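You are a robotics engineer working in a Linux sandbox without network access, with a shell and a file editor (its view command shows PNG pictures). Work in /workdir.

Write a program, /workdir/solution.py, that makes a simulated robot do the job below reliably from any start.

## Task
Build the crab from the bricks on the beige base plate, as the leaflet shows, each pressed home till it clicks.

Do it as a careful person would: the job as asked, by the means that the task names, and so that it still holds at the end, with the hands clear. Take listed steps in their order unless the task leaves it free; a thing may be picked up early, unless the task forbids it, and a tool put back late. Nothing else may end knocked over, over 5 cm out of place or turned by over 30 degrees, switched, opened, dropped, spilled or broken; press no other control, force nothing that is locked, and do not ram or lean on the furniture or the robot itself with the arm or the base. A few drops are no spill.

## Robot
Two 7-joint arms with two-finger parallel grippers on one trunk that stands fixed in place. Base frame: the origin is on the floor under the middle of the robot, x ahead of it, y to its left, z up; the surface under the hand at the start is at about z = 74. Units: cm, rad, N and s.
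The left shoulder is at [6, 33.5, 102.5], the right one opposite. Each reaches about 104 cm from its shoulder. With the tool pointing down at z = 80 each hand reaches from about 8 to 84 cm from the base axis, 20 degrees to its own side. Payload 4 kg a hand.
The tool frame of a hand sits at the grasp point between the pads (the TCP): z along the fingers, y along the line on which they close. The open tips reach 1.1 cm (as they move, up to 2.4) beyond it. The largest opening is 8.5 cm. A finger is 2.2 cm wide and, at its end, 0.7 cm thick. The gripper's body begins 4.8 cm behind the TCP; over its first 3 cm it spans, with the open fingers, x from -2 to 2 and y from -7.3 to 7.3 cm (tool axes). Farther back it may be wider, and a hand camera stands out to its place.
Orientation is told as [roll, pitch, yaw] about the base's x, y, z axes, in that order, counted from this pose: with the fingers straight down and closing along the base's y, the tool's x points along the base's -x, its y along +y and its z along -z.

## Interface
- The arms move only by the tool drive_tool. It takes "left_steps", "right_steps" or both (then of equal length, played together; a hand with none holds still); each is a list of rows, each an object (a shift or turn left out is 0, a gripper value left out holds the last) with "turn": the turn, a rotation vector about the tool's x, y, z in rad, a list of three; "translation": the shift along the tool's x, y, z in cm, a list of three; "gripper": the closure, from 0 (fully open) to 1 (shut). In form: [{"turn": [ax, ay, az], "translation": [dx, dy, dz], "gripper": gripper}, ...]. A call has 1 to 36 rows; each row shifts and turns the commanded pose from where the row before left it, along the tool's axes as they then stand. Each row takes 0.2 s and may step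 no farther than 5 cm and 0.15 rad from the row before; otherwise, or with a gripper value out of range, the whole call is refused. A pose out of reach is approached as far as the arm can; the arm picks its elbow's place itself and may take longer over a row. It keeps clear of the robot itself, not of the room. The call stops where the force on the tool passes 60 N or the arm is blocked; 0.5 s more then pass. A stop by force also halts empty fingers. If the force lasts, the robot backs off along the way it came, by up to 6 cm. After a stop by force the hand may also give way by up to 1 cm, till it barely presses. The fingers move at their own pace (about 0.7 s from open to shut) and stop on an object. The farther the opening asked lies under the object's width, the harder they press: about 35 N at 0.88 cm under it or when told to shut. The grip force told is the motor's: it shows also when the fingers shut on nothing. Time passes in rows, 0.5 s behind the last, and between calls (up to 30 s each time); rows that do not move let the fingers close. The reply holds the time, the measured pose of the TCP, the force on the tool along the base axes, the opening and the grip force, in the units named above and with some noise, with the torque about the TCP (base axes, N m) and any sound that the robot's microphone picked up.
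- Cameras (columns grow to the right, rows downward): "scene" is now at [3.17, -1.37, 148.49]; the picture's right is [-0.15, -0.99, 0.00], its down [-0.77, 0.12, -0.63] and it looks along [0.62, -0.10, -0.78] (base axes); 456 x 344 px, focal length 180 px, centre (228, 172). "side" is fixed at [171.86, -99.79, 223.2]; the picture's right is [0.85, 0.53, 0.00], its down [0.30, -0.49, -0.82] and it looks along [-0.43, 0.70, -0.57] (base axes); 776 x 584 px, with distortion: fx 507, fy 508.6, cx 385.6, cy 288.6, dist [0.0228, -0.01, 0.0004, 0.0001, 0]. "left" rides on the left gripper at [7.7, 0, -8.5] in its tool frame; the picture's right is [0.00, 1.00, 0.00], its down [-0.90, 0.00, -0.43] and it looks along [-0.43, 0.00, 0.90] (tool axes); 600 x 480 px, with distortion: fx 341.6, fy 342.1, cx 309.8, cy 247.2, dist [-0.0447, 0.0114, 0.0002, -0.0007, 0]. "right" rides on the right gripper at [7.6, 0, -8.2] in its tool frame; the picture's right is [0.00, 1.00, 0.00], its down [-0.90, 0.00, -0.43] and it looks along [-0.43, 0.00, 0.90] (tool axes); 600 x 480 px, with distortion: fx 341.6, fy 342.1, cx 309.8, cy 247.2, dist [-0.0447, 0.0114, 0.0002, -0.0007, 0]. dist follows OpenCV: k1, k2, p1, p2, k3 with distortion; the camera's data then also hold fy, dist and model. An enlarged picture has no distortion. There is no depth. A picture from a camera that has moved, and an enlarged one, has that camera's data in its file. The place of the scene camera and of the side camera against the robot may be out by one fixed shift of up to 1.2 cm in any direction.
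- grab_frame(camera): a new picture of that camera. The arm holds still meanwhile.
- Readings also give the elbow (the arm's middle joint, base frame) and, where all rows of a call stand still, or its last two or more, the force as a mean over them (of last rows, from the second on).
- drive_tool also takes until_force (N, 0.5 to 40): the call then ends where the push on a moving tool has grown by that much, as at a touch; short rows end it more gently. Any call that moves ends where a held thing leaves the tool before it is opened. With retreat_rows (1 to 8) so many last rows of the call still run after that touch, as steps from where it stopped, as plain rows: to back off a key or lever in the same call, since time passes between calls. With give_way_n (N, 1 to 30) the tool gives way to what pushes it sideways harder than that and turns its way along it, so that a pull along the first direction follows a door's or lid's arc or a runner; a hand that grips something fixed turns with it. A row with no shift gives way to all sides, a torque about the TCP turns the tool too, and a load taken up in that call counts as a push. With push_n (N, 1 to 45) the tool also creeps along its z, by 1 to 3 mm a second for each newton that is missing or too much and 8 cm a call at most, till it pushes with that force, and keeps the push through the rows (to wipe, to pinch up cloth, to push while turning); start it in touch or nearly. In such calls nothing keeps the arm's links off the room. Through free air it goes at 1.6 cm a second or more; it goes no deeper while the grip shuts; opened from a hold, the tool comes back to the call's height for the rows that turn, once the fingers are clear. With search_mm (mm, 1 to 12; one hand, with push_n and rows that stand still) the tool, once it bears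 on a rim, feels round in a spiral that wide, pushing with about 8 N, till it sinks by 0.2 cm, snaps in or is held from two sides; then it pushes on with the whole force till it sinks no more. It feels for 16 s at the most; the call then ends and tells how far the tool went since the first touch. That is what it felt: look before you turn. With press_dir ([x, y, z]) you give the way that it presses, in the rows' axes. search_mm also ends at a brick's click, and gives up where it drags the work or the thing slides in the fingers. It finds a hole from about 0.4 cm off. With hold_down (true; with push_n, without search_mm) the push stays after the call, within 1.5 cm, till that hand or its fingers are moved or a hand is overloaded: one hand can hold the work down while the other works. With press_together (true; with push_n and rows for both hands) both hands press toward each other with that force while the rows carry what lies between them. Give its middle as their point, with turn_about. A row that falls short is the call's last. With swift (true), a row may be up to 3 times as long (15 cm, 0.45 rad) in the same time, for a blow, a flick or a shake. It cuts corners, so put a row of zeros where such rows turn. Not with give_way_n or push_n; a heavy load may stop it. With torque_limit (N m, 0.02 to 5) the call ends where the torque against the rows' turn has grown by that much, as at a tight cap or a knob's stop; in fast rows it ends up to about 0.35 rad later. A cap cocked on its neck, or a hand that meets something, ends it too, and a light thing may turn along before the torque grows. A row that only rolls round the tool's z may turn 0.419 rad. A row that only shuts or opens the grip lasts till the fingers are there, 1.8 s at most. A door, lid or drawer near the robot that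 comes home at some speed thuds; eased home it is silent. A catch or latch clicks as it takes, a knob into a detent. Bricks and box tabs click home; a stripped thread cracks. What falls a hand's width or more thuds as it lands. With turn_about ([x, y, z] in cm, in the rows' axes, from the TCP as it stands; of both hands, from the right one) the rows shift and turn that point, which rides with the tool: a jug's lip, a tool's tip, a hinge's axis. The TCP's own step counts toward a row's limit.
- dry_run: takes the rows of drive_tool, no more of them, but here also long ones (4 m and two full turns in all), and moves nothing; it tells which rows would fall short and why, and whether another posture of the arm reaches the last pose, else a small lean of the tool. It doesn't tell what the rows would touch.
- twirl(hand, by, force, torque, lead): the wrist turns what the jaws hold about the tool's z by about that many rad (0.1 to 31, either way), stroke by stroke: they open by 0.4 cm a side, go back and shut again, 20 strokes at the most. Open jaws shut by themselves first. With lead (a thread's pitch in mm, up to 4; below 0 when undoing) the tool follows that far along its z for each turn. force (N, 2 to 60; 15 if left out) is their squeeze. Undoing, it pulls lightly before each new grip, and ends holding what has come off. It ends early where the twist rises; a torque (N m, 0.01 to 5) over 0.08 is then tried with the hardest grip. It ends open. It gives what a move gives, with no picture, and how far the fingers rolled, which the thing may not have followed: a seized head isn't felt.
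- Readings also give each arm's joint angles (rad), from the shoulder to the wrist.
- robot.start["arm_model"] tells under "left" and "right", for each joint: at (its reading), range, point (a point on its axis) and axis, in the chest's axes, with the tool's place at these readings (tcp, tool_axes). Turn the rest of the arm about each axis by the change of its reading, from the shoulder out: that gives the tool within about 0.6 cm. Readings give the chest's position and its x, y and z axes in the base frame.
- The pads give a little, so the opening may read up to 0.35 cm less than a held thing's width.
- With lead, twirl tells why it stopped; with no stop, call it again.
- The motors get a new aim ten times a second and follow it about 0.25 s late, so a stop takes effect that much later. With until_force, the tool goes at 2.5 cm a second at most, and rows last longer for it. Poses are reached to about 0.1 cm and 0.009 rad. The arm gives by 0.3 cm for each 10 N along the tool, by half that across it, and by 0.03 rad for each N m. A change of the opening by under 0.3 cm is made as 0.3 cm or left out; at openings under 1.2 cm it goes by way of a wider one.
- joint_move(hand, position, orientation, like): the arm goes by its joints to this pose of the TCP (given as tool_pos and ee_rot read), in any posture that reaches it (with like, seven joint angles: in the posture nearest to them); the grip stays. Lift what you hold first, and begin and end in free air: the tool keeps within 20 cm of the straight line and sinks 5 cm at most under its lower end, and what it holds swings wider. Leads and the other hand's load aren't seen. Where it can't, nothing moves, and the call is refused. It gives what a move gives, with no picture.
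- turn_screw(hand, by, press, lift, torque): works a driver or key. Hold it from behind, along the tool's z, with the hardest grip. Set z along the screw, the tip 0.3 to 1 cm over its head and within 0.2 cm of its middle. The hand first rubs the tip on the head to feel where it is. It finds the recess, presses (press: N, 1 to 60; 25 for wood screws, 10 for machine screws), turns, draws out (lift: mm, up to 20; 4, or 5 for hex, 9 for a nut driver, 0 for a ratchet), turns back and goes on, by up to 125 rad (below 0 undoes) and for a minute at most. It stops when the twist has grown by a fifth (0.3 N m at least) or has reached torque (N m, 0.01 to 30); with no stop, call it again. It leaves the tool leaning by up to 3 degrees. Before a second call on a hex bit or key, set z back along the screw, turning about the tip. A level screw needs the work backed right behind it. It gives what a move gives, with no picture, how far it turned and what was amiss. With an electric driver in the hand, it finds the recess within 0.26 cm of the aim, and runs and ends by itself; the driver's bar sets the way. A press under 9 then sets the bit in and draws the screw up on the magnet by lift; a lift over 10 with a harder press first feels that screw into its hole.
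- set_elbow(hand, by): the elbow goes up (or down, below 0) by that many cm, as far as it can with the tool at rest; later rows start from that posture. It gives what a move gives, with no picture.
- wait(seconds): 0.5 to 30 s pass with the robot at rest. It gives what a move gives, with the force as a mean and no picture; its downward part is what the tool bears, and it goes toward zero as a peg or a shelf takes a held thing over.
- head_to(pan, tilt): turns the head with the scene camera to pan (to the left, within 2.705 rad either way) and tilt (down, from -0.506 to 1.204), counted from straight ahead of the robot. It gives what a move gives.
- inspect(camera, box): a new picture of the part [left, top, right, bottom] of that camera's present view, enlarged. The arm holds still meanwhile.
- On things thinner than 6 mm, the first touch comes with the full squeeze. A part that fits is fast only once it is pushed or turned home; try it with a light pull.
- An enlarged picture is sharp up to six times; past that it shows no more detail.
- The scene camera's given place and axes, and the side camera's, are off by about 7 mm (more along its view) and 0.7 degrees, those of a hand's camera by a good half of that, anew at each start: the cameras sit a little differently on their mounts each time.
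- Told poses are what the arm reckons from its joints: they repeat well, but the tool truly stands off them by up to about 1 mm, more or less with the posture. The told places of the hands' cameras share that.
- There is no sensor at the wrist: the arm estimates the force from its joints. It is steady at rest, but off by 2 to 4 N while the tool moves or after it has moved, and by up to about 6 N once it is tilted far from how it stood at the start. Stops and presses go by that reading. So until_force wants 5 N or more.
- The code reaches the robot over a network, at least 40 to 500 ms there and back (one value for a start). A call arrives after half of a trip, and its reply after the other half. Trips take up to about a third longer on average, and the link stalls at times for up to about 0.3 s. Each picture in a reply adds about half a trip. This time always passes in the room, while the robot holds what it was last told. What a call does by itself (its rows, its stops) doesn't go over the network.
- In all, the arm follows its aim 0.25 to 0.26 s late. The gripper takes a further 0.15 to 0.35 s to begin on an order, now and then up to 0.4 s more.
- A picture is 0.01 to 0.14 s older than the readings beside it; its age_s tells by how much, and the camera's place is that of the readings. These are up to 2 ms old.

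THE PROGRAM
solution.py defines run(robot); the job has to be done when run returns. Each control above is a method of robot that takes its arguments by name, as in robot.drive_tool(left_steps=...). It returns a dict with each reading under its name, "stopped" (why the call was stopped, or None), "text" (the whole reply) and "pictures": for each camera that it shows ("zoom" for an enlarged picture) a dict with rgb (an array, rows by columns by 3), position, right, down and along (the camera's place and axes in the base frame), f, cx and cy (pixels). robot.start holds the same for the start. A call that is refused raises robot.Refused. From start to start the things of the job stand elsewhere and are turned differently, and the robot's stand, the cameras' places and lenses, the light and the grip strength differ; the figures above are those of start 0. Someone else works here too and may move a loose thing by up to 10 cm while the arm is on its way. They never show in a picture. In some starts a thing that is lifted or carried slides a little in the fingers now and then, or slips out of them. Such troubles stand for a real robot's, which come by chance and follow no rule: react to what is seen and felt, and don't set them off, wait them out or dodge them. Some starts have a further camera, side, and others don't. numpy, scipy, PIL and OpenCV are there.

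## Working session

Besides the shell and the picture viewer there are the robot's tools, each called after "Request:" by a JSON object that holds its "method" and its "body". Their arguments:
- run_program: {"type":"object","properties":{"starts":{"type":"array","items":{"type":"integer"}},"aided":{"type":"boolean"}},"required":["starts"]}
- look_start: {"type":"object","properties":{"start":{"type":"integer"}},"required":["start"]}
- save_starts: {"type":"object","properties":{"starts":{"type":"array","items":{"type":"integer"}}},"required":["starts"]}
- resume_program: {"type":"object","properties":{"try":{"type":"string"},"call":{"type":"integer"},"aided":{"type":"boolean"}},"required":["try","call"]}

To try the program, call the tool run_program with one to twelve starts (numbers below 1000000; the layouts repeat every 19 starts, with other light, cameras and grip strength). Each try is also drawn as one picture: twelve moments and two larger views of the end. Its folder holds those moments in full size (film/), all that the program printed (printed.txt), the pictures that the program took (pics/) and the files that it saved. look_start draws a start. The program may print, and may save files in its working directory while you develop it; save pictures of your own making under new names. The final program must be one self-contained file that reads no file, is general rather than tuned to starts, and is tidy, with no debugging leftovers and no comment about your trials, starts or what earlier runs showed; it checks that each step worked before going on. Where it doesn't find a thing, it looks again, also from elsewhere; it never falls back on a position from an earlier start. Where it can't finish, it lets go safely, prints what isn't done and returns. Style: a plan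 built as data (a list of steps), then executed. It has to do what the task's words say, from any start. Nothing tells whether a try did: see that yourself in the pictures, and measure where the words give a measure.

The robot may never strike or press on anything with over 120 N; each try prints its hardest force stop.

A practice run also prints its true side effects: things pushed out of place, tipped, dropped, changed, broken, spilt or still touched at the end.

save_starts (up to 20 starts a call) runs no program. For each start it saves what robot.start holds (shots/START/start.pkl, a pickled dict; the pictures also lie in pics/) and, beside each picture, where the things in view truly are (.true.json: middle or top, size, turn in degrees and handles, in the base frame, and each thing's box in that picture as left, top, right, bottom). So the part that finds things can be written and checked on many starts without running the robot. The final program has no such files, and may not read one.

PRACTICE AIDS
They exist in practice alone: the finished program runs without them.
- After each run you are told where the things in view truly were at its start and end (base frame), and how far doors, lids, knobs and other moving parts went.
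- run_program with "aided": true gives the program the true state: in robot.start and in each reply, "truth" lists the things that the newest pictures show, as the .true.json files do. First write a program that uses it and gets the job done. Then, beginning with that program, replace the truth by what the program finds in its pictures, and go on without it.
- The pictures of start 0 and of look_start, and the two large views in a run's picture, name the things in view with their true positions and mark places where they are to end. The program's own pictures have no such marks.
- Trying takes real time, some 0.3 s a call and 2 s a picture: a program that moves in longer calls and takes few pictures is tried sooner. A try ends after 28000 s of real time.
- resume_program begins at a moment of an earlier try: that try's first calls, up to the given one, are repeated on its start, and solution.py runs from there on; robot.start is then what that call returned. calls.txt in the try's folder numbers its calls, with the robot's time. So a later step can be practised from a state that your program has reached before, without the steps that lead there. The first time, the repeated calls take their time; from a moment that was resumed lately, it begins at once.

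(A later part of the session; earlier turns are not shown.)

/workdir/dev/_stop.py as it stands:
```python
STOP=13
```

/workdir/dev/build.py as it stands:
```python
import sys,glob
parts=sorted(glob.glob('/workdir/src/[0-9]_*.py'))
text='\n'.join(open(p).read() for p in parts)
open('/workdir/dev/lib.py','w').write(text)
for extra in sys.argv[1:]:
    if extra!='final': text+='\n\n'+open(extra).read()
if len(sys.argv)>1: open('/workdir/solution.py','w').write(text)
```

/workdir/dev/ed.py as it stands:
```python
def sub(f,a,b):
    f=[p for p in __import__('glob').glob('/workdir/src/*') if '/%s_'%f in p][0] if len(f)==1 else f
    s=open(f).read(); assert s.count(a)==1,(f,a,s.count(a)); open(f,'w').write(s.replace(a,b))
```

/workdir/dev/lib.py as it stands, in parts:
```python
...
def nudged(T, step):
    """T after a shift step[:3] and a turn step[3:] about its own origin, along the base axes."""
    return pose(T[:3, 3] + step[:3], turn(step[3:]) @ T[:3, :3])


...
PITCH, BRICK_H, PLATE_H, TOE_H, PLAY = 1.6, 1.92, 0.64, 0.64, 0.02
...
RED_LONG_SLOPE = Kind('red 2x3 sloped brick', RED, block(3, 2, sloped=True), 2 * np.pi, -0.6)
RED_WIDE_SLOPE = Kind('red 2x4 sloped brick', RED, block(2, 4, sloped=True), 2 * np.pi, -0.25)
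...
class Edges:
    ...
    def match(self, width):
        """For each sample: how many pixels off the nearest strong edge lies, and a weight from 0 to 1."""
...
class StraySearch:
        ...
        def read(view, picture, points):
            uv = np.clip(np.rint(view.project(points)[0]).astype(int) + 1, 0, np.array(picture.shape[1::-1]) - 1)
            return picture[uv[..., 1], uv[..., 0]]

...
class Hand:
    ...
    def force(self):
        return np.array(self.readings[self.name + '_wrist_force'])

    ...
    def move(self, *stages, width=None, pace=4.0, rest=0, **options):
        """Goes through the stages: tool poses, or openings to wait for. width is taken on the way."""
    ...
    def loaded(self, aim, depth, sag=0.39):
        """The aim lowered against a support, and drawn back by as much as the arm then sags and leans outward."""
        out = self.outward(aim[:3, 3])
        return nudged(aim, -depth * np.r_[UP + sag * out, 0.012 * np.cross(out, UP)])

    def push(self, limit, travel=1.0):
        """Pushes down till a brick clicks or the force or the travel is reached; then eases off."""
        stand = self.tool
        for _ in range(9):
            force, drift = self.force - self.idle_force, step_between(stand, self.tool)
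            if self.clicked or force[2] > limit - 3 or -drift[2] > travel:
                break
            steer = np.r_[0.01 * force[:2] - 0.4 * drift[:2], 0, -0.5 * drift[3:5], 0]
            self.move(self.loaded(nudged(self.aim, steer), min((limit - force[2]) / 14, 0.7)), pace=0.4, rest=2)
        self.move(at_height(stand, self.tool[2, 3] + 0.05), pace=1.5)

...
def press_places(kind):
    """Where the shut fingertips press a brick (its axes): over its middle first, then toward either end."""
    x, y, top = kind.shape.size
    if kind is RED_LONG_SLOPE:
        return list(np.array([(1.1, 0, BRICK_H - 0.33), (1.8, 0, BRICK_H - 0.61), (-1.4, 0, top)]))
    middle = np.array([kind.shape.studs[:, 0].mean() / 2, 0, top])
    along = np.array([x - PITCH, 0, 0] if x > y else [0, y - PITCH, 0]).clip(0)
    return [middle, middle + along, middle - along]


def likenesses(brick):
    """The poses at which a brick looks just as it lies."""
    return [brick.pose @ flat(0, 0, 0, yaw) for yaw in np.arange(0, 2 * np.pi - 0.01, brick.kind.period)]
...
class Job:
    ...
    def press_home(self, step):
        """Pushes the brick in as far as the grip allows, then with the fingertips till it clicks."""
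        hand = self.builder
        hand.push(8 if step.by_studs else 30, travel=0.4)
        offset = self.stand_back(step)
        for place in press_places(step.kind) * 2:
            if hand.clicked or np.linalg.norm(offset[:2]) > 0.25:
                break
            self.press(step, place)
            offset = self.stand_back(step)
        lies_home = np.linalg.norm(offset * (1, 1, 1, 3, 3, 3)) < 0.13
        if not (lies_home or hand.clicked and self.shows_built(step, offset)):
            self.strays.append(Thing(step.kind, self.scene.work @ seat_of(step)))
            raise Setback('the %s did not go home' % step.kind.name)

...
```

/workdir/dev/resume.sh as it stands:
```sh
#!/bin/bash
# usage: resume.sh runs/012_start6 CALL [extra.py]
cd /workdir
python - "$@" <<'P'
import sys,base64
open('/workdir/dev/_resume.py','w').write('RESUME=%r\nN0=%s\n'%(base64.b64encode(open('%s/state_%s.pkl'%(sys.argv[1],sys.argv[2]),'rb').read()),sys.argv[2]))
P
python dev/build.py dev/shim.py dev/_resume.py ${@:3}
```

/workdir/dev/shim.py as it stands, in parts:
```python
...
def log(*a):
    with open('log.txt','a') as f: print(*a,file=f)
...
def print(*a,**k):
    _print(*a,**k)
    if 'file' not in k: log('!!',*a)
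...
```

```bash
cd /workdir && python - <<'P'
import sys; sys.path.insert(0,'dev')
from ed import sub
sub('5','''    """Where the shut fingertips press a brick (its axes): over its middle first, then toward either end."""
    x, y, top = kind.shape.size
    if kind is RED_LONG_SLOPE:
        return list(np.array([(1.1, 0, BRICK_H - 0.33), (1.8, 0, BRICK_H - 0.61), (-1.4, 0, top)]))
    middle = np.array([kind.shape.studs[:, 0].mean() / 2, 0, top])
    along = np.array([x - PITCH, 0, 0] if x > y else [0, y - PITCH, 0]).clip(0)
    return [middle, middle + along, middle - along]
''','''    """Where the shut fingertips press a brick (its axes): over its middle first, then toward either end.

    A sloped brick has no studs over its middle, so the fingertips bear on it with their edge.
    """
    x, _, top = kind.shape.size
    if kind is RED_LONG_SLOPE:
        return np.array([(1.1, 0, BRICK_H - 0.33), (1.8, 0, BRICK_H - 0.61), (-1.4, 0, top)])
    if kind.hold:
        return np.array([(1.05, 0, BRICK_H), (1.5, 0, BRICK_H - 0.32), (-0.4, 0, top)])
    return np.array([(side * max(x - PITCH, 0), 0, top) for side in (0, 1, -1)])
''')
sub('6','for place in press_places(step.kind) * 2:','for place in [*press_places(step.kind)] * 2:')
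sub('3','''            self.move(self.loaded(nudged(self.aim, steer), min((limit - force[2]) / 14, 0.7)), pace=0.4, rest=2)
''','''            deeper = self.loaded(nudged(self.aim, steer), min((limit - force[2]) / 14, 0.7))
            if not self.move(deeper, pace=0.4, rest=2):
                break
''')
P
echo "STOP=15" > dev/_stop.py; bash dev/resume.sh runs/033_start220 417 dev/_stop.py
```

```text
(no output)
```

Request:
{"method": "resume_program", "body": {"try": "033_start220", "call": 417, "aided": true}}

```text
start 220: the program ran to its end; ended at 946 s after 30 calls; force stops 0; side effects: none; picture: runs/034_start220/film.png
truly, at the start (base frame, cm): beige base plate middle [73.7, -9.5, 74.5], turned -93.0 degrees; white two-by-four brick middle [71.2, 28.6, 75.2], turned 95.0 degrees; white two-by-four brick middle [71.9, 12.0, 75.2], turned -105.0 degrees; red two-by-three sloped brick middle [58.7, -50.9, 75.2], turned -114.0 degrees; red two-by-three sloped brick middle [79.0, 14.8, 75.2], turned -78.0 degrees; red two-by-three sloped brick middle [79.6, -28.0, 75.2], turned 111.0 degrees; red two-by-three sloped brick middle [64.8, -46.2, 75.2], turned -93.0 degrees; orange two-by-four brick middle [82.4, 6.6, 75.2], turned -54.0 degrees; orange two-by-four brick middle [52.7, -1.3, 75.2], turned 106.0 degrees; orange two-by-two sloped brick middle [59.2, -27.8, 75.2], turned 97.0 degrees; orange two-by-two sloped brick middle [73.1, 20.7, 75.2], turned -77.0 degrees; red two-by-six brick middle [71.3, -28.7, 75.2], turned -103.0 degrees; red two-by-six brick middle [65.0, -33.3, 75.2], turned -90.0 degrees; red two-by-six brick middle [64.7, 11.2, 75.2], turned -98.0 degrees; red two-by-four brick middle [85.5, 19.9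, 75.2], turned 75.0 degrees; red two-by-four sloped brick middle [65.0, 24.3, 75.2], turned 15.0 degrees
truly, at the end (base frame, cm): beige base plate middle [63.0, -11.9, 74.5], turned -123.0 degrees; white two-by-four brick middle [63.0, -11.9, 75.8], turned 57.0 degrees; white two-by-four brick middle [68.4, -15.4, 75.8], turned -123.0 degrees; red two-by-three sloped brick middle [66.0, -7.2, 75.8], turned 57.0 degrees; red two-by-three sloped brick middle [60.0, -16.6, 75.8], turned -123.0 degrees; red two-by-three sloped brick middle [65.4, -20.1, 75.8], turned -123.0 degrees; red two-by-three sloped brick middle [71.4, -10.7, 75.8], turned 57.0 degrees; orange two-by-four brick middle [56.4, -13.4, 75.8], turned -33.0 degrees; orange two-by-four brick middle [61.6, -5.3, 75.8], turned 147.0 degrees; orange two-by-two sloped brick middle [60.2, -4.4, 77.7], turned 147.0 degrees; orange two-by-two sloped brick middle [55.0, -12.5, 77.7], turned 147.0 degrees; red two-by-six brick middle [65.7, -13.7, 77.7], turned -33.0 degrees; red two-by-six brick middle [67.4, -11.0, 77.7], turned -33.0 degrees; red two-by-six brick middle [64.0, -16.3, 77.7], turned -33.0 degrees; red two-by-four brick middle [67.0, -14.5, 79.6], turned 147.0 degrees; red two-by-four sloped brick middle [65.0, 24.3, 75.2], turned 15.0 degrees
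not done: the red 2x4 sloped brick of step 10
not done: the white 2x2 brick of step 11
not done: the white 2x2 brick of step 11
not done: the black round brick of step 12
not done: the black round brick of step 12
```

```bash
cd /workdir && dev/S 417 460 runs/034_start220 | grep -v "fit "
```

```text
> take step10[14] #417 847s
> pick right red 2x4 sloped(54.76 -39.04 74.02 y-29.8 t.1) grip(54.54 -38.91 76.46 y-29.8 t.1)w6.36 #417 847s
.418 894 r 24 [54.64 -38.98 85.46] [.002 -.005 2.622] F [.7 2.3 4.0] w 8.52 .0
 saw #419 1 of 6
.420 897 r 4 [54.39 -38.97 78.52] [.004 -.005 2.623] F [-.5 1.2 3.7] w 7.73 .1
.421 899 r 5 [54.35 -38.79 76.46] [-.005 .002 2.623] F [.8 2.0 3.9] w 7.73 .0
.422 901 r 1 [54.43 -38.83 76.44] [-.005 .003 2.623] F [.7 1.0 3.7] w 6.36 25.4
> lower_to_seat step10[14] #422 856s
.423 904 r 14 [68.66 -12.09 84.52] [-.002 .0 -2.136] F [-.8 -2.5 2.8] w 6.36 26.0
.425 908 r 6 [68.85 -11.79 81.94] [.005 -.002 -2.143] F [.6 .4 3.7] w 6.36 25.9
> touch_down step10[14] #425 864s
.427 910 r 5 [68.75 -12.0 81.34] [.005 -.002 -2.143] F [.0 -.4 3.3] w 6.36 25.3 touch
< touch_down (68.71 -11.97 80.96 y57.2 t.1)
> find_studs step10[14] (68.71 -11.97 80.96 y57.2 t.1) #427 867s
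.428 916 r 24 [68.71 -12.1 81.24] [-.004 -.002 -2.143] F [.6 -1.2 5.7] w 6.36 25.2
< find_studs True
.430 918 r 4 [68.71 -12.09 81.23] [.0 -.002 -2.143] F [2.9 -.8 12.9] w 6.36 26.3
.431 920 r 4 [68.71 -12.1 81.19] [-.004 -.002 -2.143] F [2.9 .5 20.9] w 6.36 25.9
.432 921 r 4 [68.66 -12.12 80.83] [.002 .003 -2.145] F [4.5 .9 24.7] w 6.36 25.7
.433 923 r 2 [68.69 -12.04 80.88] [-.005 -.005 -2.143] F [-.6 2.1 -.7] w 6.36 26.1
> stand_back step10[14] #433 893s
.434 926 r 3 [68.7 -12.03 83.43] [-.005 -.003 -2.145] F [2.2 .5 4.9] w 7.27 .1
.435 927 r 4 [68.71 -12.07 85.9] [-.005 -.003 -2.145] F [.2 -.3 3.0] w 7.27 .1
< stand_back [-.096 -.005 .169 .003 .013 .001]
> press step10[14] [1.05 0. 1.92] #436 898s
.437 930 r 3 [69.48 -11.09 84.06] [-.002 .002 -2.143] F [-3.0 -1.8 3.6] w .0 19.8
.438 933 r 6 [69.45 -11.08 83.0] [-.002 .002 -2.143] F [.6 -1.2 4.4] w .0 20.0 touch
.439 934 r 4 [69.45 -11.07 83.0] [.0 .002 -2.143] F [2.4 -1.2 12.2] w .0 15.7
.440 936 r 4 [69.46 -11.07 82.99] [.0 -.003 -2.143] F [3.2 .4 19.5] w .0 15.9
.441 937 r 4 [69.43 -11.09 82.93] [.0 -.003 -2.143] F [3.4 .5 26.3] w .0 16.6
.442 939 r 4 [69.45 -11.06 82.74] [-.003 -.002 -2.143] F [3.4 2.1 30.3] w .0 16.1 heard: click
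.443 940 r 2 [69.4 -11.07 82.74] [.0 -.002 -2.141] F [.2 .5 5.4] w .0 20.0
> stand_back step10[14] #443 915s
.444 941 r 2 [69.51 -11.05 85.3] [.0 -.002 -2.141] F [-1.8 3.4 2.5] w .0 19.7
.445 943 r 4 [69.45 -11.04 87.82] [.002 .001 -2.141] F [1.3 .6 2.5] w 6.0 .0
< stand_back [-.051 .001 -.093 .003 -.002 .004]
.447 946 r 9 [49.96 -35.97 94.09] [.003 .002 -2.541] F [1.0 .5 2.6] w 6.0 .1
!! not done: the red 2x4 sloped of step 10
!! not done: the white 2x2 of step 11
!! not done: the white 2x2 of step 11
!! not done: the black round of step 12
!! not done: the black round of step 12
end #447 920s real cpu 5
```

```bash
cd /workdir && cat > dev/_studfirst.py <<'P'
STOP=15
_pp=press_places
def press_places(kind):
    p=_pp(kind)
    return p[[2,0,1]] if kind is RED_WIDE_SLOPE else p
P
bash dev/resume.sh runs/033_start220 417 dev/_studfirst.py
```

```text
(no output)
```

Request:
{"method": "resume_program", "body": {"try": "033_start220", "call": 417, "aided": true}}

```text
start 220: the program ran to its end; ended at 965 s after 42 calls; force stops 0; side effects: none; picture: runs/035_start220/film.png
truly, at the start (base frame, cm): beige base plate middle [73.7, -9.5, 74.5], turned -93.0 degrees; white two-by-four brick middle [71.2, 28.6, 75.2], turned 95.0 degrees; white two-by-four brick middle [71.9, 12.0, 75.2], turned -105.0 degrees; red two-by-three sloped brick middle [58.7, -50.9, 75.2], turned -114.0 degrees; red two-by-three sloped brick middle [79.0, 14.8, 75.2], turned -78.0 degrees; red two-by-three sloped brick middle [79.6, -28.0, 75.2], turned 111.0 degrees; red two-by-three sloped brick middle [64.8, -46.2, 75.2], turned -93.0 degrees; orange two-by-four brick middle [82.4, 6.6, 75.2], turned -54.0 degrees; orange two-by-four brick middle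 [52.7, -1.3, 75.2], turned 106.0 degrees; orange two-by-two sloped brick middle [59.2, -27.8, 75.2], turned 97.0 degrees; orange two-by-two sloped brick middle [73.1, 20.7, 75.2], turned -77.0 degrees; red two-by-six brick middle [71.3, -28.7, 75.2], turned -103.0 degrees; red two-by-six brick middle [65.0, -33.3, 75.2], turned -90.0 degrees; red two-by-six brick middle [64.7, 11.2, 75.2], turned -98.0 degrees; red two-by-four brick middle [85.5, 19.9, 75.2], turned 75.0 degrees; red two-by-four sloped brick middle [65.0, 24.3, 75.2], turned 15.0 degrees
truly, at the end (base frame, cm): beige base plate middle [62.9, -12.0, 74.5], turned -123.0 degrees; white two-by-four brick middle [68.3, -15.5, 75.8], turned -123.0 degrees; red two-by-three sloped brick middle [66.0, -7.3, 75.8], turned 57.0 degrees; red two-by-three sloped brick middle [59.9, -16.7, 75.8], turned -123.0 degrees; red two-by-three sloped brick middle [65.3, -20.2, 75.8], turned -123.0 degrees; red two-by-three sloped brick middle [71.3, -10.8, 75.8], turned 57.0 degrees; orange two-by-four brick middle [56.3, -13.4, 75.8], turned -33.0 degrees; orange two-by-four brick middle [61.5, -5.4, 75.8], turned 147.0 degrees; orange two-by-two sloped brick middle [60.1, -4.5, 77.7], turned 147.0 degrees; orange two-by-two sloped brick middle [55.0, -12.6, 77.7], turned 147.0 degrees; red two-by-six brick middle [65.6, -13.7, 77.7], turned -33.0 degrees; red two-by-six brick middle [67.4, -11.0, 77.7], turned -33.0 degrees; red two-by-six brick middle [63.9, -16.4, 77.7], turned -33.0 degrees; red two-by-four brick middle [67.0, -14.6, 79.6], turned 147.0 degrees; red two-by-four sloped brick middle [65.0, 24.3, 75.2], turned 15.0 degrees; red two-by-four sloped brick middle [68.7, -11.9, 79.6], turned 57.0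 degrees
not done: the red 2x4 sloped brick of step 10
not done: the white 2x2 brick of step 11
not done: the white 2x2 brick of step 11
not done: the black round brick of step 12
not done: the black round brick of step 12
```

```bash
cd /workdir && dev/S 428 480 | grep -v "fit "
```

```text
.428 916 r 24 [68.65 -12.17 81.3] [.004 -.01 -2.142] F [-1.0 -.7 8.7] w 6.36 25.7
< find_studs True
.430 918 r 4 [68.65 -12.15 81.28] [.005 -.01 -2.143] F [-.7 -1.7 16.6] w 6.36 26.3
.431 920 r 4 [68.65 -12.16 81.25] [.004 -.009 -2.143] F [.8 -1.0 24.0] w 6.36 25.9
.432 922 r 4 [68.6 -12.2 80.83] [.005 -.006 -2.143] F [3.2 2.1 23.7] w 6.36 25.6
.433 923 r 2 [68.61 -12.19 80.83] [.001 -.014 -2.143] F [-.5 1.1 3.3] w 6.36 25.5
> stand_back step10[14] #433 48s
.434 924 r 3 [68.64 -12.19 83.36] [.007 -.016 -2.143] F [1.5 .9 1.6] w 7.27 .0
.435 926 r 4 [68.59 -12.11 85.86] [.007 -.016 -2.143] F [.9 1.9 3.2] w 7.27 .1
< stand_back [-.087 .001 .153 .005 .004 .001]
> press step10[14] [-.4 0. 2.34] #436 53s
.437 930 r 3 [68.58 -12.39 84.53] [.007 -.007 -2.143] F [.3 .2 3.6] w .0 19.1
.438 932 r 6 [68.5 -12.39 83.4] [-.002 .002 -2.143] F [-.9 2.2 4.9] w .0 19.7 touch
.439 933 r 4 [68.46 -12.39 83.4] [-.002 .004 -2.143] F [1.8 1.8 12.0] w .0 15.8
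.440 935 r 4 [68.45 -12.41 83.37] [-.005 .0 -2.143] F [2.2 1.7 19.2] w .0 16.4
.441 936 r 4 [68.43 -12.42 83.33] [.0 .005 -2.143] F [2.6 1.3 27.4] w .0 16.1
.442 938 r 4 [68.42 -12.41 83.18] [-.002 -.002 -2.145] F [3.5 1.2 32.9] w .0 15.9
.443 939 r 4 [68.4 -12.39 83.17] [.002 -.003 -2.138] F [3.5 2.3 41.1] w .0 16.2
.444 942 r 4 [68.45 -12.45 83.2] [-.007 -.002 -2.138] F [-2.1 1.7 5.9] w .0 16.3 the arm was blocked; the com stops so far: 1
.445 942 r 1 [68.5 -12.41 83.19] [-.007 -.002 -2.138] F [-1.6 .4 6.1] w .0 16.3 stops so far: 1
> stand_back step10[14] #445 77s
.446 944 r 2 [68.56 -12.39 85.67] [.0 .005 -2.147] F [.5 .4 2.6] w .0 19.3 stops so far: 1
.447 945 r 4 [68.59 -12.36 88.19] [-.005 .0 -2.147] F [-.6 1.4 3.8] w 6.0 .1 stops so far: 1
< stand_back [-.08 .002 -.014 .001 .014 .002]
> press step10[14] [1.05 0. 1.92] #448 81s
.449 949 r 4 [69.47 -11.17 84.03] [-.004 .002 -2.138] F [.1 1.7 4.0] w .0 18.9 stops so far: 1
.450 951 r 6 [69.39 -11.17 82.81] [.004 .0 -2.146] F [.5 .9 5.5] w .0 16.9 touch stops so far: 1
.451 952 r 4 [69.35 -11.19 82.78] [.007 .004 -2.147] F [3.6 .6 12.3] w .0 16.8 stops so far: 1
.452 954 r 4 [69.35 -11.19 82.77] [.007 -.002 -2.147] F [4.0 .7 19.0] w .0 15.9 stops so far: 1
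.453 956 r 4 [69.34 -11.18 82.77] [.007 -.002 -2.145] F [4.4 2.0 26.8] w .0 16.1 stops so far: 1
.454 957 r 4 [69.37 -11.15 82.73] [.005 .002 -2.145] F [4.8 2.4 33.8] w .0 16.6 heard: click stops so far: 1
.455 958 r 2 [69.35 -11.17 82.74] [.002 .002 -2.145] F [.5 -1.6 2.9] w .0 19.4 stops so far: 1
> stand_back step10[14] #455 98s
.456 960 r 2 [69.32 -11.19 85.27] [.002 .002 -2.145] F [1.9 -.1 4.0] w .0 19.1 stops so far: 1
.457 961 r 4 [69.37 -11.15 87.75] [.003 .003 -2.145] F [-.1 1.8 3.0] w 6.0 .0 stops so far: 1
< stand_back [-.013 -.003 -.086 .001 -.021 .002]
.459 965 r 9 [49.94 -36.03 93.91] [.0 .004 -2.54] F [-.5 1.2 2.4] w 6.0 .1 stops so far: 1
!! not done: the red 2x4 sloped of step 10
!! not done: the white 2x2 of step 11
!! not done: the white 2x2 of step 11
!! not done: the black round of step 12
!! not done: the black round of step 12
end #459 104s real cpu 6
```

```bash
cd /workdir; dev/S 86 104 runs/033_start16 | grep -v "fit "; echo ......; dev/S 283 306 runs/033_start16 | grep -v "fit "; echo .....; dev/S 536 580 runs/033_start16
```

```text
.86 202 l 1 [71.19 9.96 76.56] [.0 .004 -.131] F [.8 -.6 3.2] w 6.37 29.4
> put_down step=step2[1] #86 247s
.87 204 l 7 [59.89 7.39 79.8] [-.002 .005 -.005] F [1.6 .0 1.6] w 6.37 29.7
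.88 208 l 12 [59.98 7.5 76.57] [-.002 .005 -.005] F [-.1 .2 1.2] w 6.37 29.8 touch
.89 210 l 4 [59.92 7.54 79.59] [-.002 .005 -.005] F [.5 .7 .6] w 7.64 .1
> pick right white 2x4(60.00 7.49 74.01 y89.7 t.0) grip(60.00 7.49 76.99 y-90.3 t.0)w3.16 #89 254s
.90 212 l 10 [49.9 35.99 94.14] [.005 -.005 .504] F [.1 -.4 3.2] w 7.64 .1
.91 218 r 24 [59.82 7.47 85.8] [.002 .005 1.567] F [1.2 -1.5 .0] w 5.43 .1
 saw #92 3 of 19
.93 220 r 4 [59.81 7.43 79.12] [.004 .007 1.561] F [1.2 -1.2 -1.3] w 4.43 .0
.94 222 r 6 [60.15 7.41 78.54] [-.003 -.005 1.56] F [-.5 -.8 1.3] w 4.43 .0 touch
.95 223 r 2 [60.02 7.41 82.52] [-.003 -.005 1.56] F [.4 -.9 .0] w 4.43 .1
!! trying again as the fingers met something beside the white 2x4
> look_at_work #95 265s
.96 225 r 5 [64.46 -8.54 88.11] [.002 .002 1.281] F [-.6 -1.6 -.7] w 8.53 .0
 saw #97 3 of 19 plate (63.59 -11.44 74.04 y-66.7 t.1)
== state 97 built 1
> take step2[1] #97 267s
> pick right white 2x4(64.05 3.93 74.07 y92.0 t.1) grip(64.04 3.93 77.05 y-88.0 t.1)w3.16 #97 267s
.98 228 r 4 [63.95 4.01 86.02] [.0 .007 1.609] F [-.4 -.7 .3] w 5.43 .1
 saw #99 4 of 19
.100 230 r 4 [63.88 4.04 79.33] [.0 .007 1.609] F [-.3 -1.0 -.1] w 4.43 .1
.101 232 r 6 [63.98 3.89 76.98] [.003 -.001 1.609] F [-1.1 -.5 -.1] w 4.43 .0
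.102 234 r 1 [64.01 3.9 77.04] [.003 -.001 1.609] F [-1.1 -.6 .0] w 3.16 29.8
> lower_to_seat step2[1] #102 275s
.103 236 r 7 [63.52 -11.49 81.2] [.004 -.002 1.983] F [.2 -.3 -.8] w 3.16 29.8
......
.283 580 r 3 [56.28 -9.39 82.11] [-.007 .0 -2.751] F [-1.1 .5 -1.8] w 4.05 .0
.284 582 r 4 [56.31 -9.37 84.63] [-.005 .0 -2.751] F [-.4 -.7 -1.0] w 6.05 .0
< stand_back [.033 -.005 .03 -.005 -.009 .001]
== state 285 built 9
> take step6[9] #285 659s
> pick left orange 2x2 sloped(59.00 -31.61 74.09 y105.3 t.1) grip(58.67 -31.70 77.04 y-76.3 t21.6)w3.16 #285 659s
.286 585 r 8 [49.94 -36.1 94.06] [-.002 .0 3.026] F [-1.0 -.3 -.7] w 6.05 .1
.287 589 l 16 [57.03 -28.41 85.29] [-.152 .412 1.796] F [-.9 18.4 5.3] w 5.43 .1
 saw #288 2 of 11
.289 592 l 4 [59.36 -31.73 85.39] [-.202 .52 1.693] F [-.2 -1.3 .1] w 4.43 .0 the arm was blocked (hand on stops so far: 1
.290 595 l 19 [58.98 -30.7 81.79] [-.14 .374 1.814] F [-.9 -.1 2.2] w 4.43 .0 touch stops so far: 1
.291 596 l 1 [58.07 -29.4 85.43] [-.143 .37 1.814] F [-1.7 .4 -.6] w 4.43 .1 stops so far: 1
!! trying again as the fingers met something beside the orange 2x2 sloped
> look_at_work #291 670s
.292 600 l 16 [49.91 36.0 94.16] [-.004 .005 2.745] F [1.6 -.1 1.7] w 4.43 .0 stops so far: 1
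.293 602 r 7 [63.46 -15.84 89.86] [-.068 .014 -2.922] F [-.5 -1.4 -.6] w 8.53 .0 stops so far: 1
.294 603 r 2 [63.43 -16.27 95.88] [-.068 .016 -2.923] F [-.5 -1.0 -1.3] w 8.53 .1 stops so far: 1
!! trying again as the right hand did not get where it was sent
> look_at_work #295 679s
.296 614 r 7 [66.93 -11.26 88.12] [.002 .0 .062] F [-.7 .6 -.5] w 8.53 .1 stops so far: 1
 saw #297 1 of 11 plate (63.88 -11.47 74.06 y-67.9 t.2)
== state 297 built 9
> take step6[9] #297 682s
> pick right orange 2x2 sloped(58.92 -31.53 74.01 y105.4 t.0) grip(58.99 -31.82 76.99 y-74.6 t.0)w3.16 #297 682s
.298 623 r 34 [59.1 -31.83 86.07] [-.005 -.005 1.845] F [-.6 -1.1 -.3] w 5.43 .0 stops so far: 1
 saw #299 2 of 11
.300 625 r 4 [59.13 -32.0 79.47] [.0 -.004 1.838] F [-1.3 -.7 -.7] w 4.43 .2 stops so far: 1
.301 627 r 6 [59.06 -31.85 77.05] [.0 -.004 1.838] F [-.3 -.3 -.9] w 4.43 .0 stops so far: 1
.302 629 r 1 [59.07 -31.85 77.08] [.0 -.004 1.838] F [-.3 -.3 -.7] w 3.16 29.8 stops so far: 1
> put_down step=step6[9] #302 693s
.303 632 r 12 [60.11 2.29 80.21] [-.001 -.003 2.096] F [.0 -1.8 -.6] w 3.16 29.9 stops so far: 1
.304 636 r 12 [60.17 2.25 77.08] [-.001 -.003 2.096] F [-2.1 .5 .9] w 3.16 29.7 touch stops so far: 1
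.305 638 r 4 [60.16 2.25 80.09] [-.001 -.003 2.096] F [-.9 .5 .3] w 4.43 .1 stops so far: 1
> pick right orange 2x2 sloped(60.05 2.46 74.08 y120.1 t.0) grip(60.20 2.21 77.06 y-59.9 t.0)w3.16 #305 701s
.306 639 r 4 [60.17 2.24 86.03] [-.001 -.003 2.096] F [-.6 .7 -1.2] w 5.43 .1 stops so far: 1
.....
.536 1074 r 4 [68.69 -26.17 80.37] [-.003 .056 -2.62] F [-.4 -.5 -.3] w 2.83 .0 stops so far: 1
> pick right black round(69.01 -26.02 74.08 y29.9 t.0) grip(69.01 -26.02 77.15 y-.1 t.0)w1.52 #536 1323s
.537 1076 r 6 [68.98 -25.96 86.15] [.002 .002 -3.142] F [-.5 -.1 -.4] w 3.83 .1 stops so far: 1
 saw #538 2 of 2 plate (64.60 -11.35 74.02 y-69.1 t.1)
.539 1079 r 4 [69.0 -26.0 79.51] [.002 .0 -3.142] F [-.4 -.5 1.3] w 2.83 .0 stops so far: 1
.540 1080 r 6 [69.2 -26.03 77.14] [.002 .0 -3.142] F [.2 -.6 .6] w 2.83 .2 stops so far: 1
.541 1082 r 1 [69.18 -26.04 77.12] [.002 .0 -3.142] F [.4 -.6 .7] w 1.57 29.6 stops so far: 1
> lower_to_seat step12[18] #541 1328s
.542 1084 r 9 [62.97 -9.32 84.96] [.003 .002 -2.777] F [.8 -2.0 -.6] w 1.57 29.9 stops so far: 1
 fit black round (62.93 -9.42 81.95 y20.8 t.5) d [-.142 .003 .057 .001 -.002 0. ] o.79 e15
 fit black round (62.94 -9.41 81.96 y20.9 t.9) d [-.134 .009 .068 .004 -.009 0. ] o.80 e17
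 fit black round (62.93 -9.41 81.96 y20.9 t1.0) d [-.087 -.117 .065 .005 -.011 0. ] o.79 e16
 fit black round (63.20 -9.42 82.26 y20.9 t1.3) d [.08 .135 .362 .006 -.016 0. ] o.62 e6
 fit beige base plate (64.55 -11.39 74.07 y-69.1 t.2) d [-.054 -.034 -.007 .001 -.004 -.001] o.75 e1157
 fit beige base plate (64.55 -11.39 74.07 y-69.1 t.2) d [0. 0. 0. 0. -0. -0.] o.75 e1157
.544 1086 r 2 [63.12 -9.47 84.44] [.003 .002 -2.779] F [.2 -1.7 -.2] w 1.57 29.4 stops so far: 1
> touch_down step12[18] #544 1333s
 fit black round (63.07 -9.50 81.41 y20.8 t.5) d [-.005 0. .002 0. -0. 0. ] o.83 e20
 fit black round (63.06 -9.50 81.38 y20.8 t1.0) d [-.014 -.002 -.025 .004 -.01 0. ] o.83 e20
 fit beige base plate (64.54 -11.37 74.04 y-69.1 t.2) d [-.006 .015 -.024 0. -0. -0. ] o.74 e1100
.546 1089 r 5 [63.2 -9.37 83.96] [.003 .002 -2.779] F [-.8 -1.8 -1.0] w 1.57 30.0 touch heard: click stops so far: 1
< touch_down (63.13 -9.40 83.41 y20.9 t.1)
> find_studs step12[18] (63.13 -9.40 83.41 y20.9 t.1) #546 1337s
< find_studs True
.547 1090 r 1 [63.2 -9.38 83.96] [.003 .002 -2.779] F [-.8 -1.8 -1.3] w 1.57 29.3 stops so far: 1
> stand_back step12[18] #547 1338s
.548 1091 r 3 [63.16 -9.4 86.55] [.003 .004 -2.779] F [-.4 -1.0 -1.2] w 2.43 .1 stops so far: 1
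.549 1093 r 4 [63.16 -9.41 89.02] [.003 .004 -2.779] F [-1.8 -1.4 -.7] w 6.05 .1 stops so far: 1
 fit beige base plate (64.54 -11.38 74.04 y-69.1 t.2) d [-0. -.01 -.037 .001 -.004 0. ] o.70 e1381
 fit beige base plate (64.54 -11.38 74.04 y-69.1 t.2) d [0. 0. 0. 0. -0. -0.] o.70 e1382
 fit black round (63.32 -9.63 80.53 y20.9 t.5) d [.408 -.198 .097 -.003 -.005 -0. ] o.36 e10
< stand_back [inf inf inf inf inf inf]
> shows_built step12[18] [inf inf inf inf inf inf] #550 1343s
> look_at_work #550 1343s
.551 1095 r 2 [61.62 -12.36 88.09] [-.004 .002 -2.815] F [-1.5 -1.9 .2] w 8.53 .0 stops so far: 1
 saw #552 1 of 1 plate (64.55 -11.40 74.06 y-69.1 t.1)
< shows_built False
!! trying again as the black round did not go home
== state 553 built 18
> recover step12[18] #553 1346s
.554 1100 r 12 [62.86 -9.51 89.02] [-.004 -.002 1.983] F [-1.9 .3 .5] w 8.53 .1 stops so far: 1
 saw #555 1 of 1 plate (64.54 -11.40 74.06 y-69.1 t.2)
.556 1105 r 17 [62.9 -9.46 89.07] [.0 .005 -2.197] F [-2.0 -.7 -.8] w 8.53 .0 stops so far: 1
 saw #557 1 of 1 plate (64.55 -11.38 74.07 y-69.2 t.1)
.558 1110 r 17 [62.88 -9.44 89.04] [.002 -.003 -.097] F [-1.6 .2 -.9] w 8.53 .1 stops so far: 1
 saw #559 1 of 1 plate (64.57 -11.42 74.06 y-69.1 t.2)
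 stray black round(62.95 -9.46 80.85 y-60.6 t13.0) [-.17 -.14 .97]
> grip_in_place step12[18] black round(62.95 -9.46 80.85 y-60.6 t13.0) #559 1364s
> righting_grip black round(62.95 -9.46 80.85 y-60.6 t13.0) #559 1364s
< righting_grip [right,grip(63.19 -9.55 84.16 y159.6 t.0)w1.52]
.560 1119 r 3 [63.09 -9.54 93.17] [.004 -.003 -.354] F [-1.6 -1.1 -.3] w 3.83 .1 stops so far: 1
.562 1121 r 4 [63.15 -9.57 86.24] [.002 .0 -.354] F [-1.2 .5 -.6] w 2.83 .1 stops so far: 1
.563 1123 r 5 [63.29 -9.56 84.07] [.0 .0 -.354] F [-.2 -.8 .1] w 2.83 .0 stops so far: 1
.564 1124 r 1 [63.29 -9.54 84.11] [.002 .0 -.354] F [-.1 -.5 .2] w 1.57 30.4 stops so far: 1
> put_down #564 1374s
.565 1127 r 9 [59.52 3.03 80.35] [-.002 -.223 .002] F [-1.3 .6 .6] w 1.57 30.2 stops so far: 1
.566 1130 r 12 [59.58 2.96 77.35] [-.002 -.225 .002] F [-.4 -.7 -.2] w 1.57 29.3 touch stops so far: 1
.567 1132 r 4 [58.66 2.98 81.11] [-.002 -.225 .002] F [-.9 -.4 -.8] w 2.83 .1 stops so far: 1
== state 567 built 18
> take step12[18] #567 1382s
> pick right black round(60.02 2.95 74.08 y90.1 t.0) grip(60.02 2.95 77.15 y30.1 t.0)w1.52 #567 1382s
.568 1137 r 22 [59.94 2.95 86.13] [.002 .0 -2.616] F [-1.9 -.2 -.8] w 3.83 .0 stops so far: 1
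 saw #569 2 of 2 plate (64.46 -11.39 74.10 y-69.0 t.2)
.570 1139 r 4 [59.9 2.95 79.52] [.002 .0 -2.614] F [.2 -.6 -1.7] w 2.83 .1 stops so far: 1
.571 1141 r 6 [60.0 3.01 77.12] [.002 .0 -2.614] F [-.5 -1.2 -.3] w 2.83 .1 stops so far: 1
.572 1143 r 1 [59.98 3.01 77.11] [.002 .0 -2.614] F [-.6 -1.3 -.3] w 1.57 29.8 stops so far: 1
> lower_to_seat step12[18] #572 1389s
.573 1145 r 8 [62.83 -9.41 85.15] [-.003 .007 -2.773] F [-.8 .2 -1.0] w 1.57 29.4 stops so far: 1
 fit black round (62.86 -9.42 82.02 y21.1 t.6) d [-.079 .037 .011 0. -.001 -0. ] o.80 e16
 fit black round (62.83 -9.44 81.96 y21.1 t1.1) d [-.108 .025 -.045 .004 -.01 -0. ] o.80 e16
 fit black round (62.83 -9.43 81.96 y21.1 t1.1) d [-.059 -.099 -.043 .004 -.01 -0. ] o.78 e15
 fit black round (63.12 -9.45 82.30 y21.1 t1.0) d [.127 .144 .296 .003 -.008 -0. ] o.53 e-0
 fit beige base plate (64.49 -11.42 74.04 y-69.0 t.2) d [.032 -.028 -.04 .001 -.003 0. ] o.75 e1176
 fit beige base plate (64.49 -11.42 74.04 y-69.0 t.2) d [0. 0. -0. 0. -0. -0.] o.75 e1174
.575 1147 r 2 [62.96 -9.44 84.37] [.004 .0 -2.773] F [-.8 -.5 .3] w 1.57 29.6 stops so far: 1
> touch_down step12[18] #575 1394s
 fit black round (62.99 -9.54 81.36 y21.1 t.4) d [-.001 -0. -.001 -0. 0. -0. ] o.82 e17
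 fit black round (62.96 -9.56 81.31 y21.1 t.3) d [-.032 -.015 -.046 -0. .001 -0. ] o.83 e17
 fit beige base plate (64.50 -11.45 74.04 y-69.0 t.2) d [.015 -.028 .004 0. -0. -0. ] o.75 e1137
.577 1149 r 4 [63.01 -9.57 84.08] [.002 .002 -2.773] F [-.1 -1.0 .7] w 1.57 29.4 touch stops so far: 1
< touch_down (62.99 -9.52 83.46 y21.0 t.1)
> find_studs step12[18] (62.99 -9.52 83.46 y21.0 t.1) #577 1397s
.578 1154 r 24 [62.9 -9.57 83.74] [-.002 -.005 -2.774] F [-1.3 1.3 .6] w 1.57 29.6 stops so far: 1
 fit black round (62.90 -9.63 80.64 y21.1 t.1) d [.001 -.002 -.001 -0. 0. -0. ] o.80 e15
 fit black round (62.89 -9.64 80.62 y21.1 t.1) d [-.018 -.011 -.026 0. 0. -0. ] o.80 e14
 fit beige base plate (64.47 -11.61 74.04 y-68.8 t.2) d [-.036 -.16 .004 -0. 0. .004] o.73 e1063
< find_studs True
.580 1156 r 4 [62.89 -9.58 83.65] [.0 -.004 -2.774] F [-1.1 .7 7.5] w 1.57 29.8 heard: click stops so far: 1
```

```bash
cd /workdir && python - <<'P'
import re,glob,ast
for r in sorted(glob.glob('runs/02[0-8]*')+glob.glob('runs/033*')):
    try: L=open(r+'/log.txt').read().split('\n')
    except: continue
    far={'l':[],'r':[]}; early=[]; b=None; last=''; rounds=[]; side=[]
    for l in L:
        m=re.match(r'== state (\d+) built (\d+)',l)
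        if m: b=int(m.group(2))
        if l.startswith('> '): last=l.split()[1]
        m=re.match(r'    \.(\d+) (\d+) (\w) (\d+) (\[.*?\]) (\[.*?\]) F (\[.*?\])',l)
        if m:
            p=ast.literal_eval(m.group(5)); s=1 if m.group(3)=='l' else -1
            far[m.group(3)].append((round(p[1]*s,1),int(m.group(1))))
            if 'click' in l and last in('touch_down','lower_to_seat'): early.append((b,last[:5]))
            F=ast.literal_eval(m.group(7))
            if 'hand on' in l or (p[2]>85 and max(map(abs,F))>9): side.append((int(m.group(1)),m.group(3),p,F))
        if l.startswith('< stand_back') and b in(18,19): rounds.append(re.sub(' +',' ',l[13:])[:22])
    if far['l']: print(r[5:],min(far['l']),min(far['r']),early,side[:2],*rounds)
P
```

```text
020_start1 (-1.5, 547) (-11.2, 208) [(18, 'lower')] [] [-0.023 -0.013 -0.044  [-0.034 0.01 -0.064 0.
020_start2 (-4.0, 110) (-13.0, 462) [] [] [-0.031 0.025 -0.136 0 [-0.106 0.019 -0.19 0.
021_start0 (0.1, 103) (0.2, 96) [] []
021_start3 (-5.1, 183) (-10.6, 482) [] [] [-0.009 -0.004 -0.017  [-0.004 0.002 -0.013 -
021_start4 (-2.1, 528) (-15.5, 460) [] [] [-0.039 -0.032 -0.065  [-0.021 0.007 -0.016 -
021_start5 (1.4, 574) (-18.6, 467) [] [] [ 0.008 -0.025 0.021 - [-0.006 0.014 -0.021 -
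021_start6 (3.8, 538) (-17.8, 500) [] [] [-0.035 -0.01 -0.041 - [-0.017 0.004 -0.01 -0
021_start7 (1.0, 572) (-18.8, 483) [] [] [ 0.013 -0.023 0.011 - [ 0.037 0.009 0.101 0.
022_start0 (-0.6, 485) (-22.8, 508) [] [] [-0.062 -0.016 -0.098  [-0.027 0.012 -0.059 -
022_start10 (2.0, 387) (-12.0, 209) [(18, 'lower'), (19, 'lower')] [] [ 0.049 0.005 0.094 0. [ 0.037 0.008 0.109 0.
022_start8 (1.9, 483) (-8.8, 79) [(18, 'lower')] [] [-0.154 -0.289 0.041 0 [0.008 0.008 0.007 0. 
022_start9 (3.2, 301) (-22.9, 538) [] [] [-0.008 -0.015 0.004 - [ 0.02 0.014 0.056 0.0
023_start11 (0.2, 271) (-5.0, 80) [] []
023_start12 (0.3, 525) (-18.7, 707) [] []
023_start13 (2.3, 68) (-15.4, 539) [] [] [-0.068 -0.024 -0.117  [-0.064 0.021 -0.076 0
023_start14 (0.8, 529) (-16.3, 240) [] []
024_start11 (1.4, 442) (-15.1, 580) [] [] [-0.072 -0.032 -0.088  [-0.05 0.023 -0.071 0.
024_start12 (-2.9, 722) (-18.7, 624) [] [] [ 0.301 -0.272 -0. -0. [ 0.012 -0.025 0.019 - [ 0.014 0.02 0.024 0.0
024_start14 (-12.2, 294) (-16.4, 603) [] [] [-0.051 -0.003 -0.075  [-0.036 -0. -0.029 0.0
024_start15 (0.6, 858) (-14.0, 611) [] []
025_start12 (8.1, 499) (-8.1, 503) [] []
028_start16 (0.7, 289) (-6.9, 97) [] []
028_start17 (-0.7, 507) (-11.9, 487) [(19, 'touch')] [] [ 0.01 -0.004 0.014 0. [-0.025 -0.007 -0.044 
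028_start18 (0.8, 58) (-12.7, 292) [] [] [-0.005 -0.003 -0.01 0 [ 0.005 -0.002 -0.015 
028_start57 (2.0, 559) (-22.7, 533) [] [] [-0.079 -0.006 -0.101  [-0.019 0.003 -0.028 0
028_start60 (19.3, 15) (14.8, 18) [] []
028_start64 (0.1, 119) (-18.7, 685) [(18, 'touch')] [] [-0.03 -0.004 -0.052 0 [0.01 0.021 0.05 0.009
033_start16 (-31.7, 289) (-24.0, 532) [(18, 'touch')] [(287, 'l', [57.03, -28.41, 85.29], [-0.9, 18.4, 5.3]), (289, 'l', [59.36, -31.73, 85.39], [-0.2, -1.3, 0.1])] [inf inf inf inf inf i [ 0.023 -0.006 0.02 0. [-0.012 0.012 -0.058 -
033_start211 (-3.1, 58) (-13.0, 465) [] [] [-0.075 -0.009 -0.194  [-0.06 0.012 -0.132 0.
033_start212 (0.6, 188) (-10.7, 461) [] [] [-0.038 0.008 -0.105 0 [-0.085 0.023 -0.138 0
033_start213 (3.2, 384) (-15.5, 510) [(19, 'touch')] [] [-0.081 -0.024 -0.12 - [-0.055 0.008 -0.083 0
033_start220 (3.0, 625) (-15.0, 560) [] [] [-0.03 -0.007 -0.041 - [-0.02 0.008 -0.053 -0
033_start221 (5.4, 60) (-18.7, 466) [] [] [-0.064 -0.029 -0.099  [-0.068 0.013 -0.078 0
```

```bash
cd /workdir && cat src/4_scene.py | sed -n 1,160p
```

```text
# ------------------------------------------------------------------ what is where

MAP_CELL = 0.5


def gap(points, thing):
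    """The least distance from the points to the box about a thing; below 0 inside it."""
    half = thing.kind.shape.size * (1, 1, 0.5)
    outside = abs(apply(np.linalg.inv(thing.pose), points) - half[2] * UP) - half
    return (np.linalg.norm(np.maximum(outside, 0), axis=1) + np.minimum(outside.max(axis=1), 0)).min()


def footprint(thing, margin=0.0):
    """Points all over the ground that a thing covers."""
    xs, ys = (np.linspace(-h, h, int(2 * h) + 2) for h in thing.kind.shape.size[:2] + margin)
    return apply(thing.pose, [(x, y, 0) for x in xs for y in ys])


def map_cells(points):
    return (np.asarray(points)[..., :2] - AREA_LOW) / MAP_CELL


def map_spots(mask):
    return AREA_LOW + MAP_CELL * np.argwhere(mask)[:, ::-1]


def look_up(grid, points):
    cells = np.clip(np.rint(map_cells(points)).astype(int), 0, np.array(grid.shape[::-1]) - 1)
    return grid[cells[..., 1], cells[..., 0]]


def room_about(mask):
    return np.minimum(distances_to(mask) * MAP_CELL, 20)


def is_gone(view, brick):
    """Whether a view shows most of a brick's place, and bare table there."""
    suits, unseen = suitability(view, [brick])
    return suits < -0.2 and unseen < 0.6


class Scene:
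    """What the cameras have shown so far: the work, the loose bricks and the bare table."""

    def __init__(self):
        self.work, self.built, self.bricks = None, [], []
        self.work_lost = False                                                   # it may have turned by any angle
        self.searched = []                                                       # places where a stray was not
        self.table = np.zeros((AREA_SIZE[::-1] / MAP_CELL).astype(int), bool)    # seen bare, or under a known thing
        self.top = self.table.copy()                                             # all within the table's edges
        self.to_low = self.to_tall = room_about(self.table)

    def parts(self):
        return alone(PLATE) + [Thing(step.kind, seat_of(step)) for step in self.built]

    def work_things(self):
        return [] if self.work is None else placed(self.parts(), self.work)

    def things(self):
        return self.work_things() + self.bricks

    def bricks_of(self, kind):
        return [brick for brick in self.bricks if brick.kind is kind]

    def forget(self, place, but=()):
        self.bricks = [brick for brick in self.bricks if apart(brick.pose, place) > 1 or any(brick is b for b in but)]

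    def update(self, view, z, held=()):
        """Takes in a view; returns the things that it showed."""
        seen, twist = [], np.pi if self.work_lost and self.built else 0.6 + self.work_lost
        work = find_work(view, self.parts(), z, self.work, held, twist)
        if work is not None and view.shows(apply(work, PLATE.shape.studs)).mean() > (0.7 if self.work_lost else 0.4):
            self.work, self.work_lost = work, False
            seen.append(Thing(PLATE, work))
        self.chart_table(view, z, self.work_things() if seen else [])
        found = [brick for brick in find_bricks(view, z, [*self.work_things(), *held])
                 if look_up(self.top, brick.pose[:3, 3])]
        kept = [brick for brick in self.bricks
                if all(gap(footprint(brick) + UP, new) > 0 for new in found) and not is_gone(view, brick)]
        self.bricks = kept + found
        self.chart_table(view, z, found)
        return seen + found

    def chart_table(self, view, z, things):
        """Whatever amid the table top is neither table nor a known thing counts as an obstacle."""
        chart = Chart(view, z, AREA_LOW, AREA_SIZE, MAP_CELL)
        self.table |= opened(chart.labels == TABLE, 3)
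        for thing in things:
            self.table |= grown(filled(chart.cells(thing), self.table.shape), 1)
        _, index, stats, _ = cv2.connectedComponentsWithStats(self.table.astype(np.uint8))
        if len(stats) > 1:
            self.top = filled(np.argwhere(index == 1 + stats[1:, cv2.CC_STAT_AREA].argmax())[:, ::-1], index.shape)
            obstacles = self.top & ~self.table
            self.to_low, self.to_tall = room_about(opened(obstacles, 5)), room_about(opened(obstacles, 15))

    def clearance(self, points, z, but=None):
        """How near these points of a hand come to anything on the table."""
        gaps = [gap(points, thing) for thing in self.things()
                if thing is not but and np.linalg.norm(thing.pose[:2, 3] - points[0, :2]) < 30]
        low_points = points[points[:, 2] < z + 3]
        return min(*gaps, look_up(self.to_tall, points).min(), look_up(self.to_low, low_points).min(initial=9))

    def free_room(self, things):
        """For each map cell: how far it lies from these things, obstacles and the table's edge."""
        taken = ~cv2.morphologyEx(self.table.astype(np.uint8), cv2.MORPH_CLOSE, np.ones((5, 5))).astype(bool)
        for thing in things:
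            taken |= filled(map_cells(footprint(thing)), taken.shape)
        return room_about(taken)

    def odd_place(self, views, colour, z):
        """Where the views show most of a colour that no known thing accounts for; None if there is no such place."""
        marks = [(unexplained(view, colour, self.things()) > 0.9).astype(np.uint8) for view in views]
        votes = sum(Chart(view, z + 1, AREA_LOW, AREA_SIZE, MAP_CELL, mark).labels == 1
                    for view, mark in zip(views, marks))
        votes = cv2.blur((votes * self.table).astype(np.float32), (5, 5))
        spots = [spot for spot in map_spots(votes > 0.15)
                 if all(np.linalg.norm(spot - old[:2]) > 4 for old in self.searched)]
        return np.r_[spots[look_up(votes, spots).argmax()], z] if spots else None

    def top_along(self, A, B, margin):
        """The height of the tallest thing that a hand passes within a margin between two poses."""
        path = np.linspace(A[:3, 3], B[:3, 3], 30)
        return max((thing.pose[2, 3] + thing.kind.shape.size[2] for thing in self.things()
                    if gap(np.c_[path[:, :2], np.full(30, thing.pose[2, 3])], thing) < margin), default=-np.inf)


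def calibrate(views, sightings, z):
    """The camera's true pose on its mount, such that all views agree on where the things stand.

    sightings holds, for each view, the things that it showed.
    """
    things, marks = [], []
    for view, seen in zip(views, sightings):
        for thing in seen:
            shape, others = thing.kind.shape, [other for other in seen if other is not thing]
            T = fit([view], alone(thing.kind), thing.pose, level(1, 0.5, 0.02, 0.1), blockers=others).pose
            same = [i for i, other in enumerate(things) if other.kind is thing.kind and apart(other.pose, T) < 2.5]
            index = same[0] if same else len(things)
            if index == len(things):
                things.append(Thing(thing.kind, T))
            twist = yaw_of(things[index].pose) - yaw_of(T)
            T = T @ flat(0, 0, 0, twist if thing.kind is BLACK_ROUND else twist - wrap(twist, thing.kind.period))
            points = np.vstack([shape.outer[::1 + len(shape.outer) // 8], shape.studs[::3]])
            points = points[view.shows(apply(T, points))]
            marks.append((view, index, points, view.project(apply(T, points))[0]))
    counts = np.bincount([index for _, index, _, _ in marks], minlength=1)
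    if sum(len(points) for _, index, points, _ in marks if counts[index] > 1) < 60:
        return None

    def misfit(x):
        correction, places = nudged(np.eye(4), x[:6]), x[6:].reshape(-1, 3)
        poses = [flat(px, py, z, yaw) for px, py, yaw in places]
        errors = [view.project(apply(poses[index], points), view.told @ correction)[0] - uv
                  for view, index, points, uv in marks]
        return np.r_[np.concatenate(errors).ravel(), x[:3] / 0.5, x[3:6] / 0.007]

    guess = np.concatenate([np.zeros(6)] + [np.r_[T[:2, 3], yaw_of(T)] for _, T in things])
    return nudged(np.eye(4), least_squares(misfit, guess, loss='soft_l1', x_scale='jac').x[:6])
```

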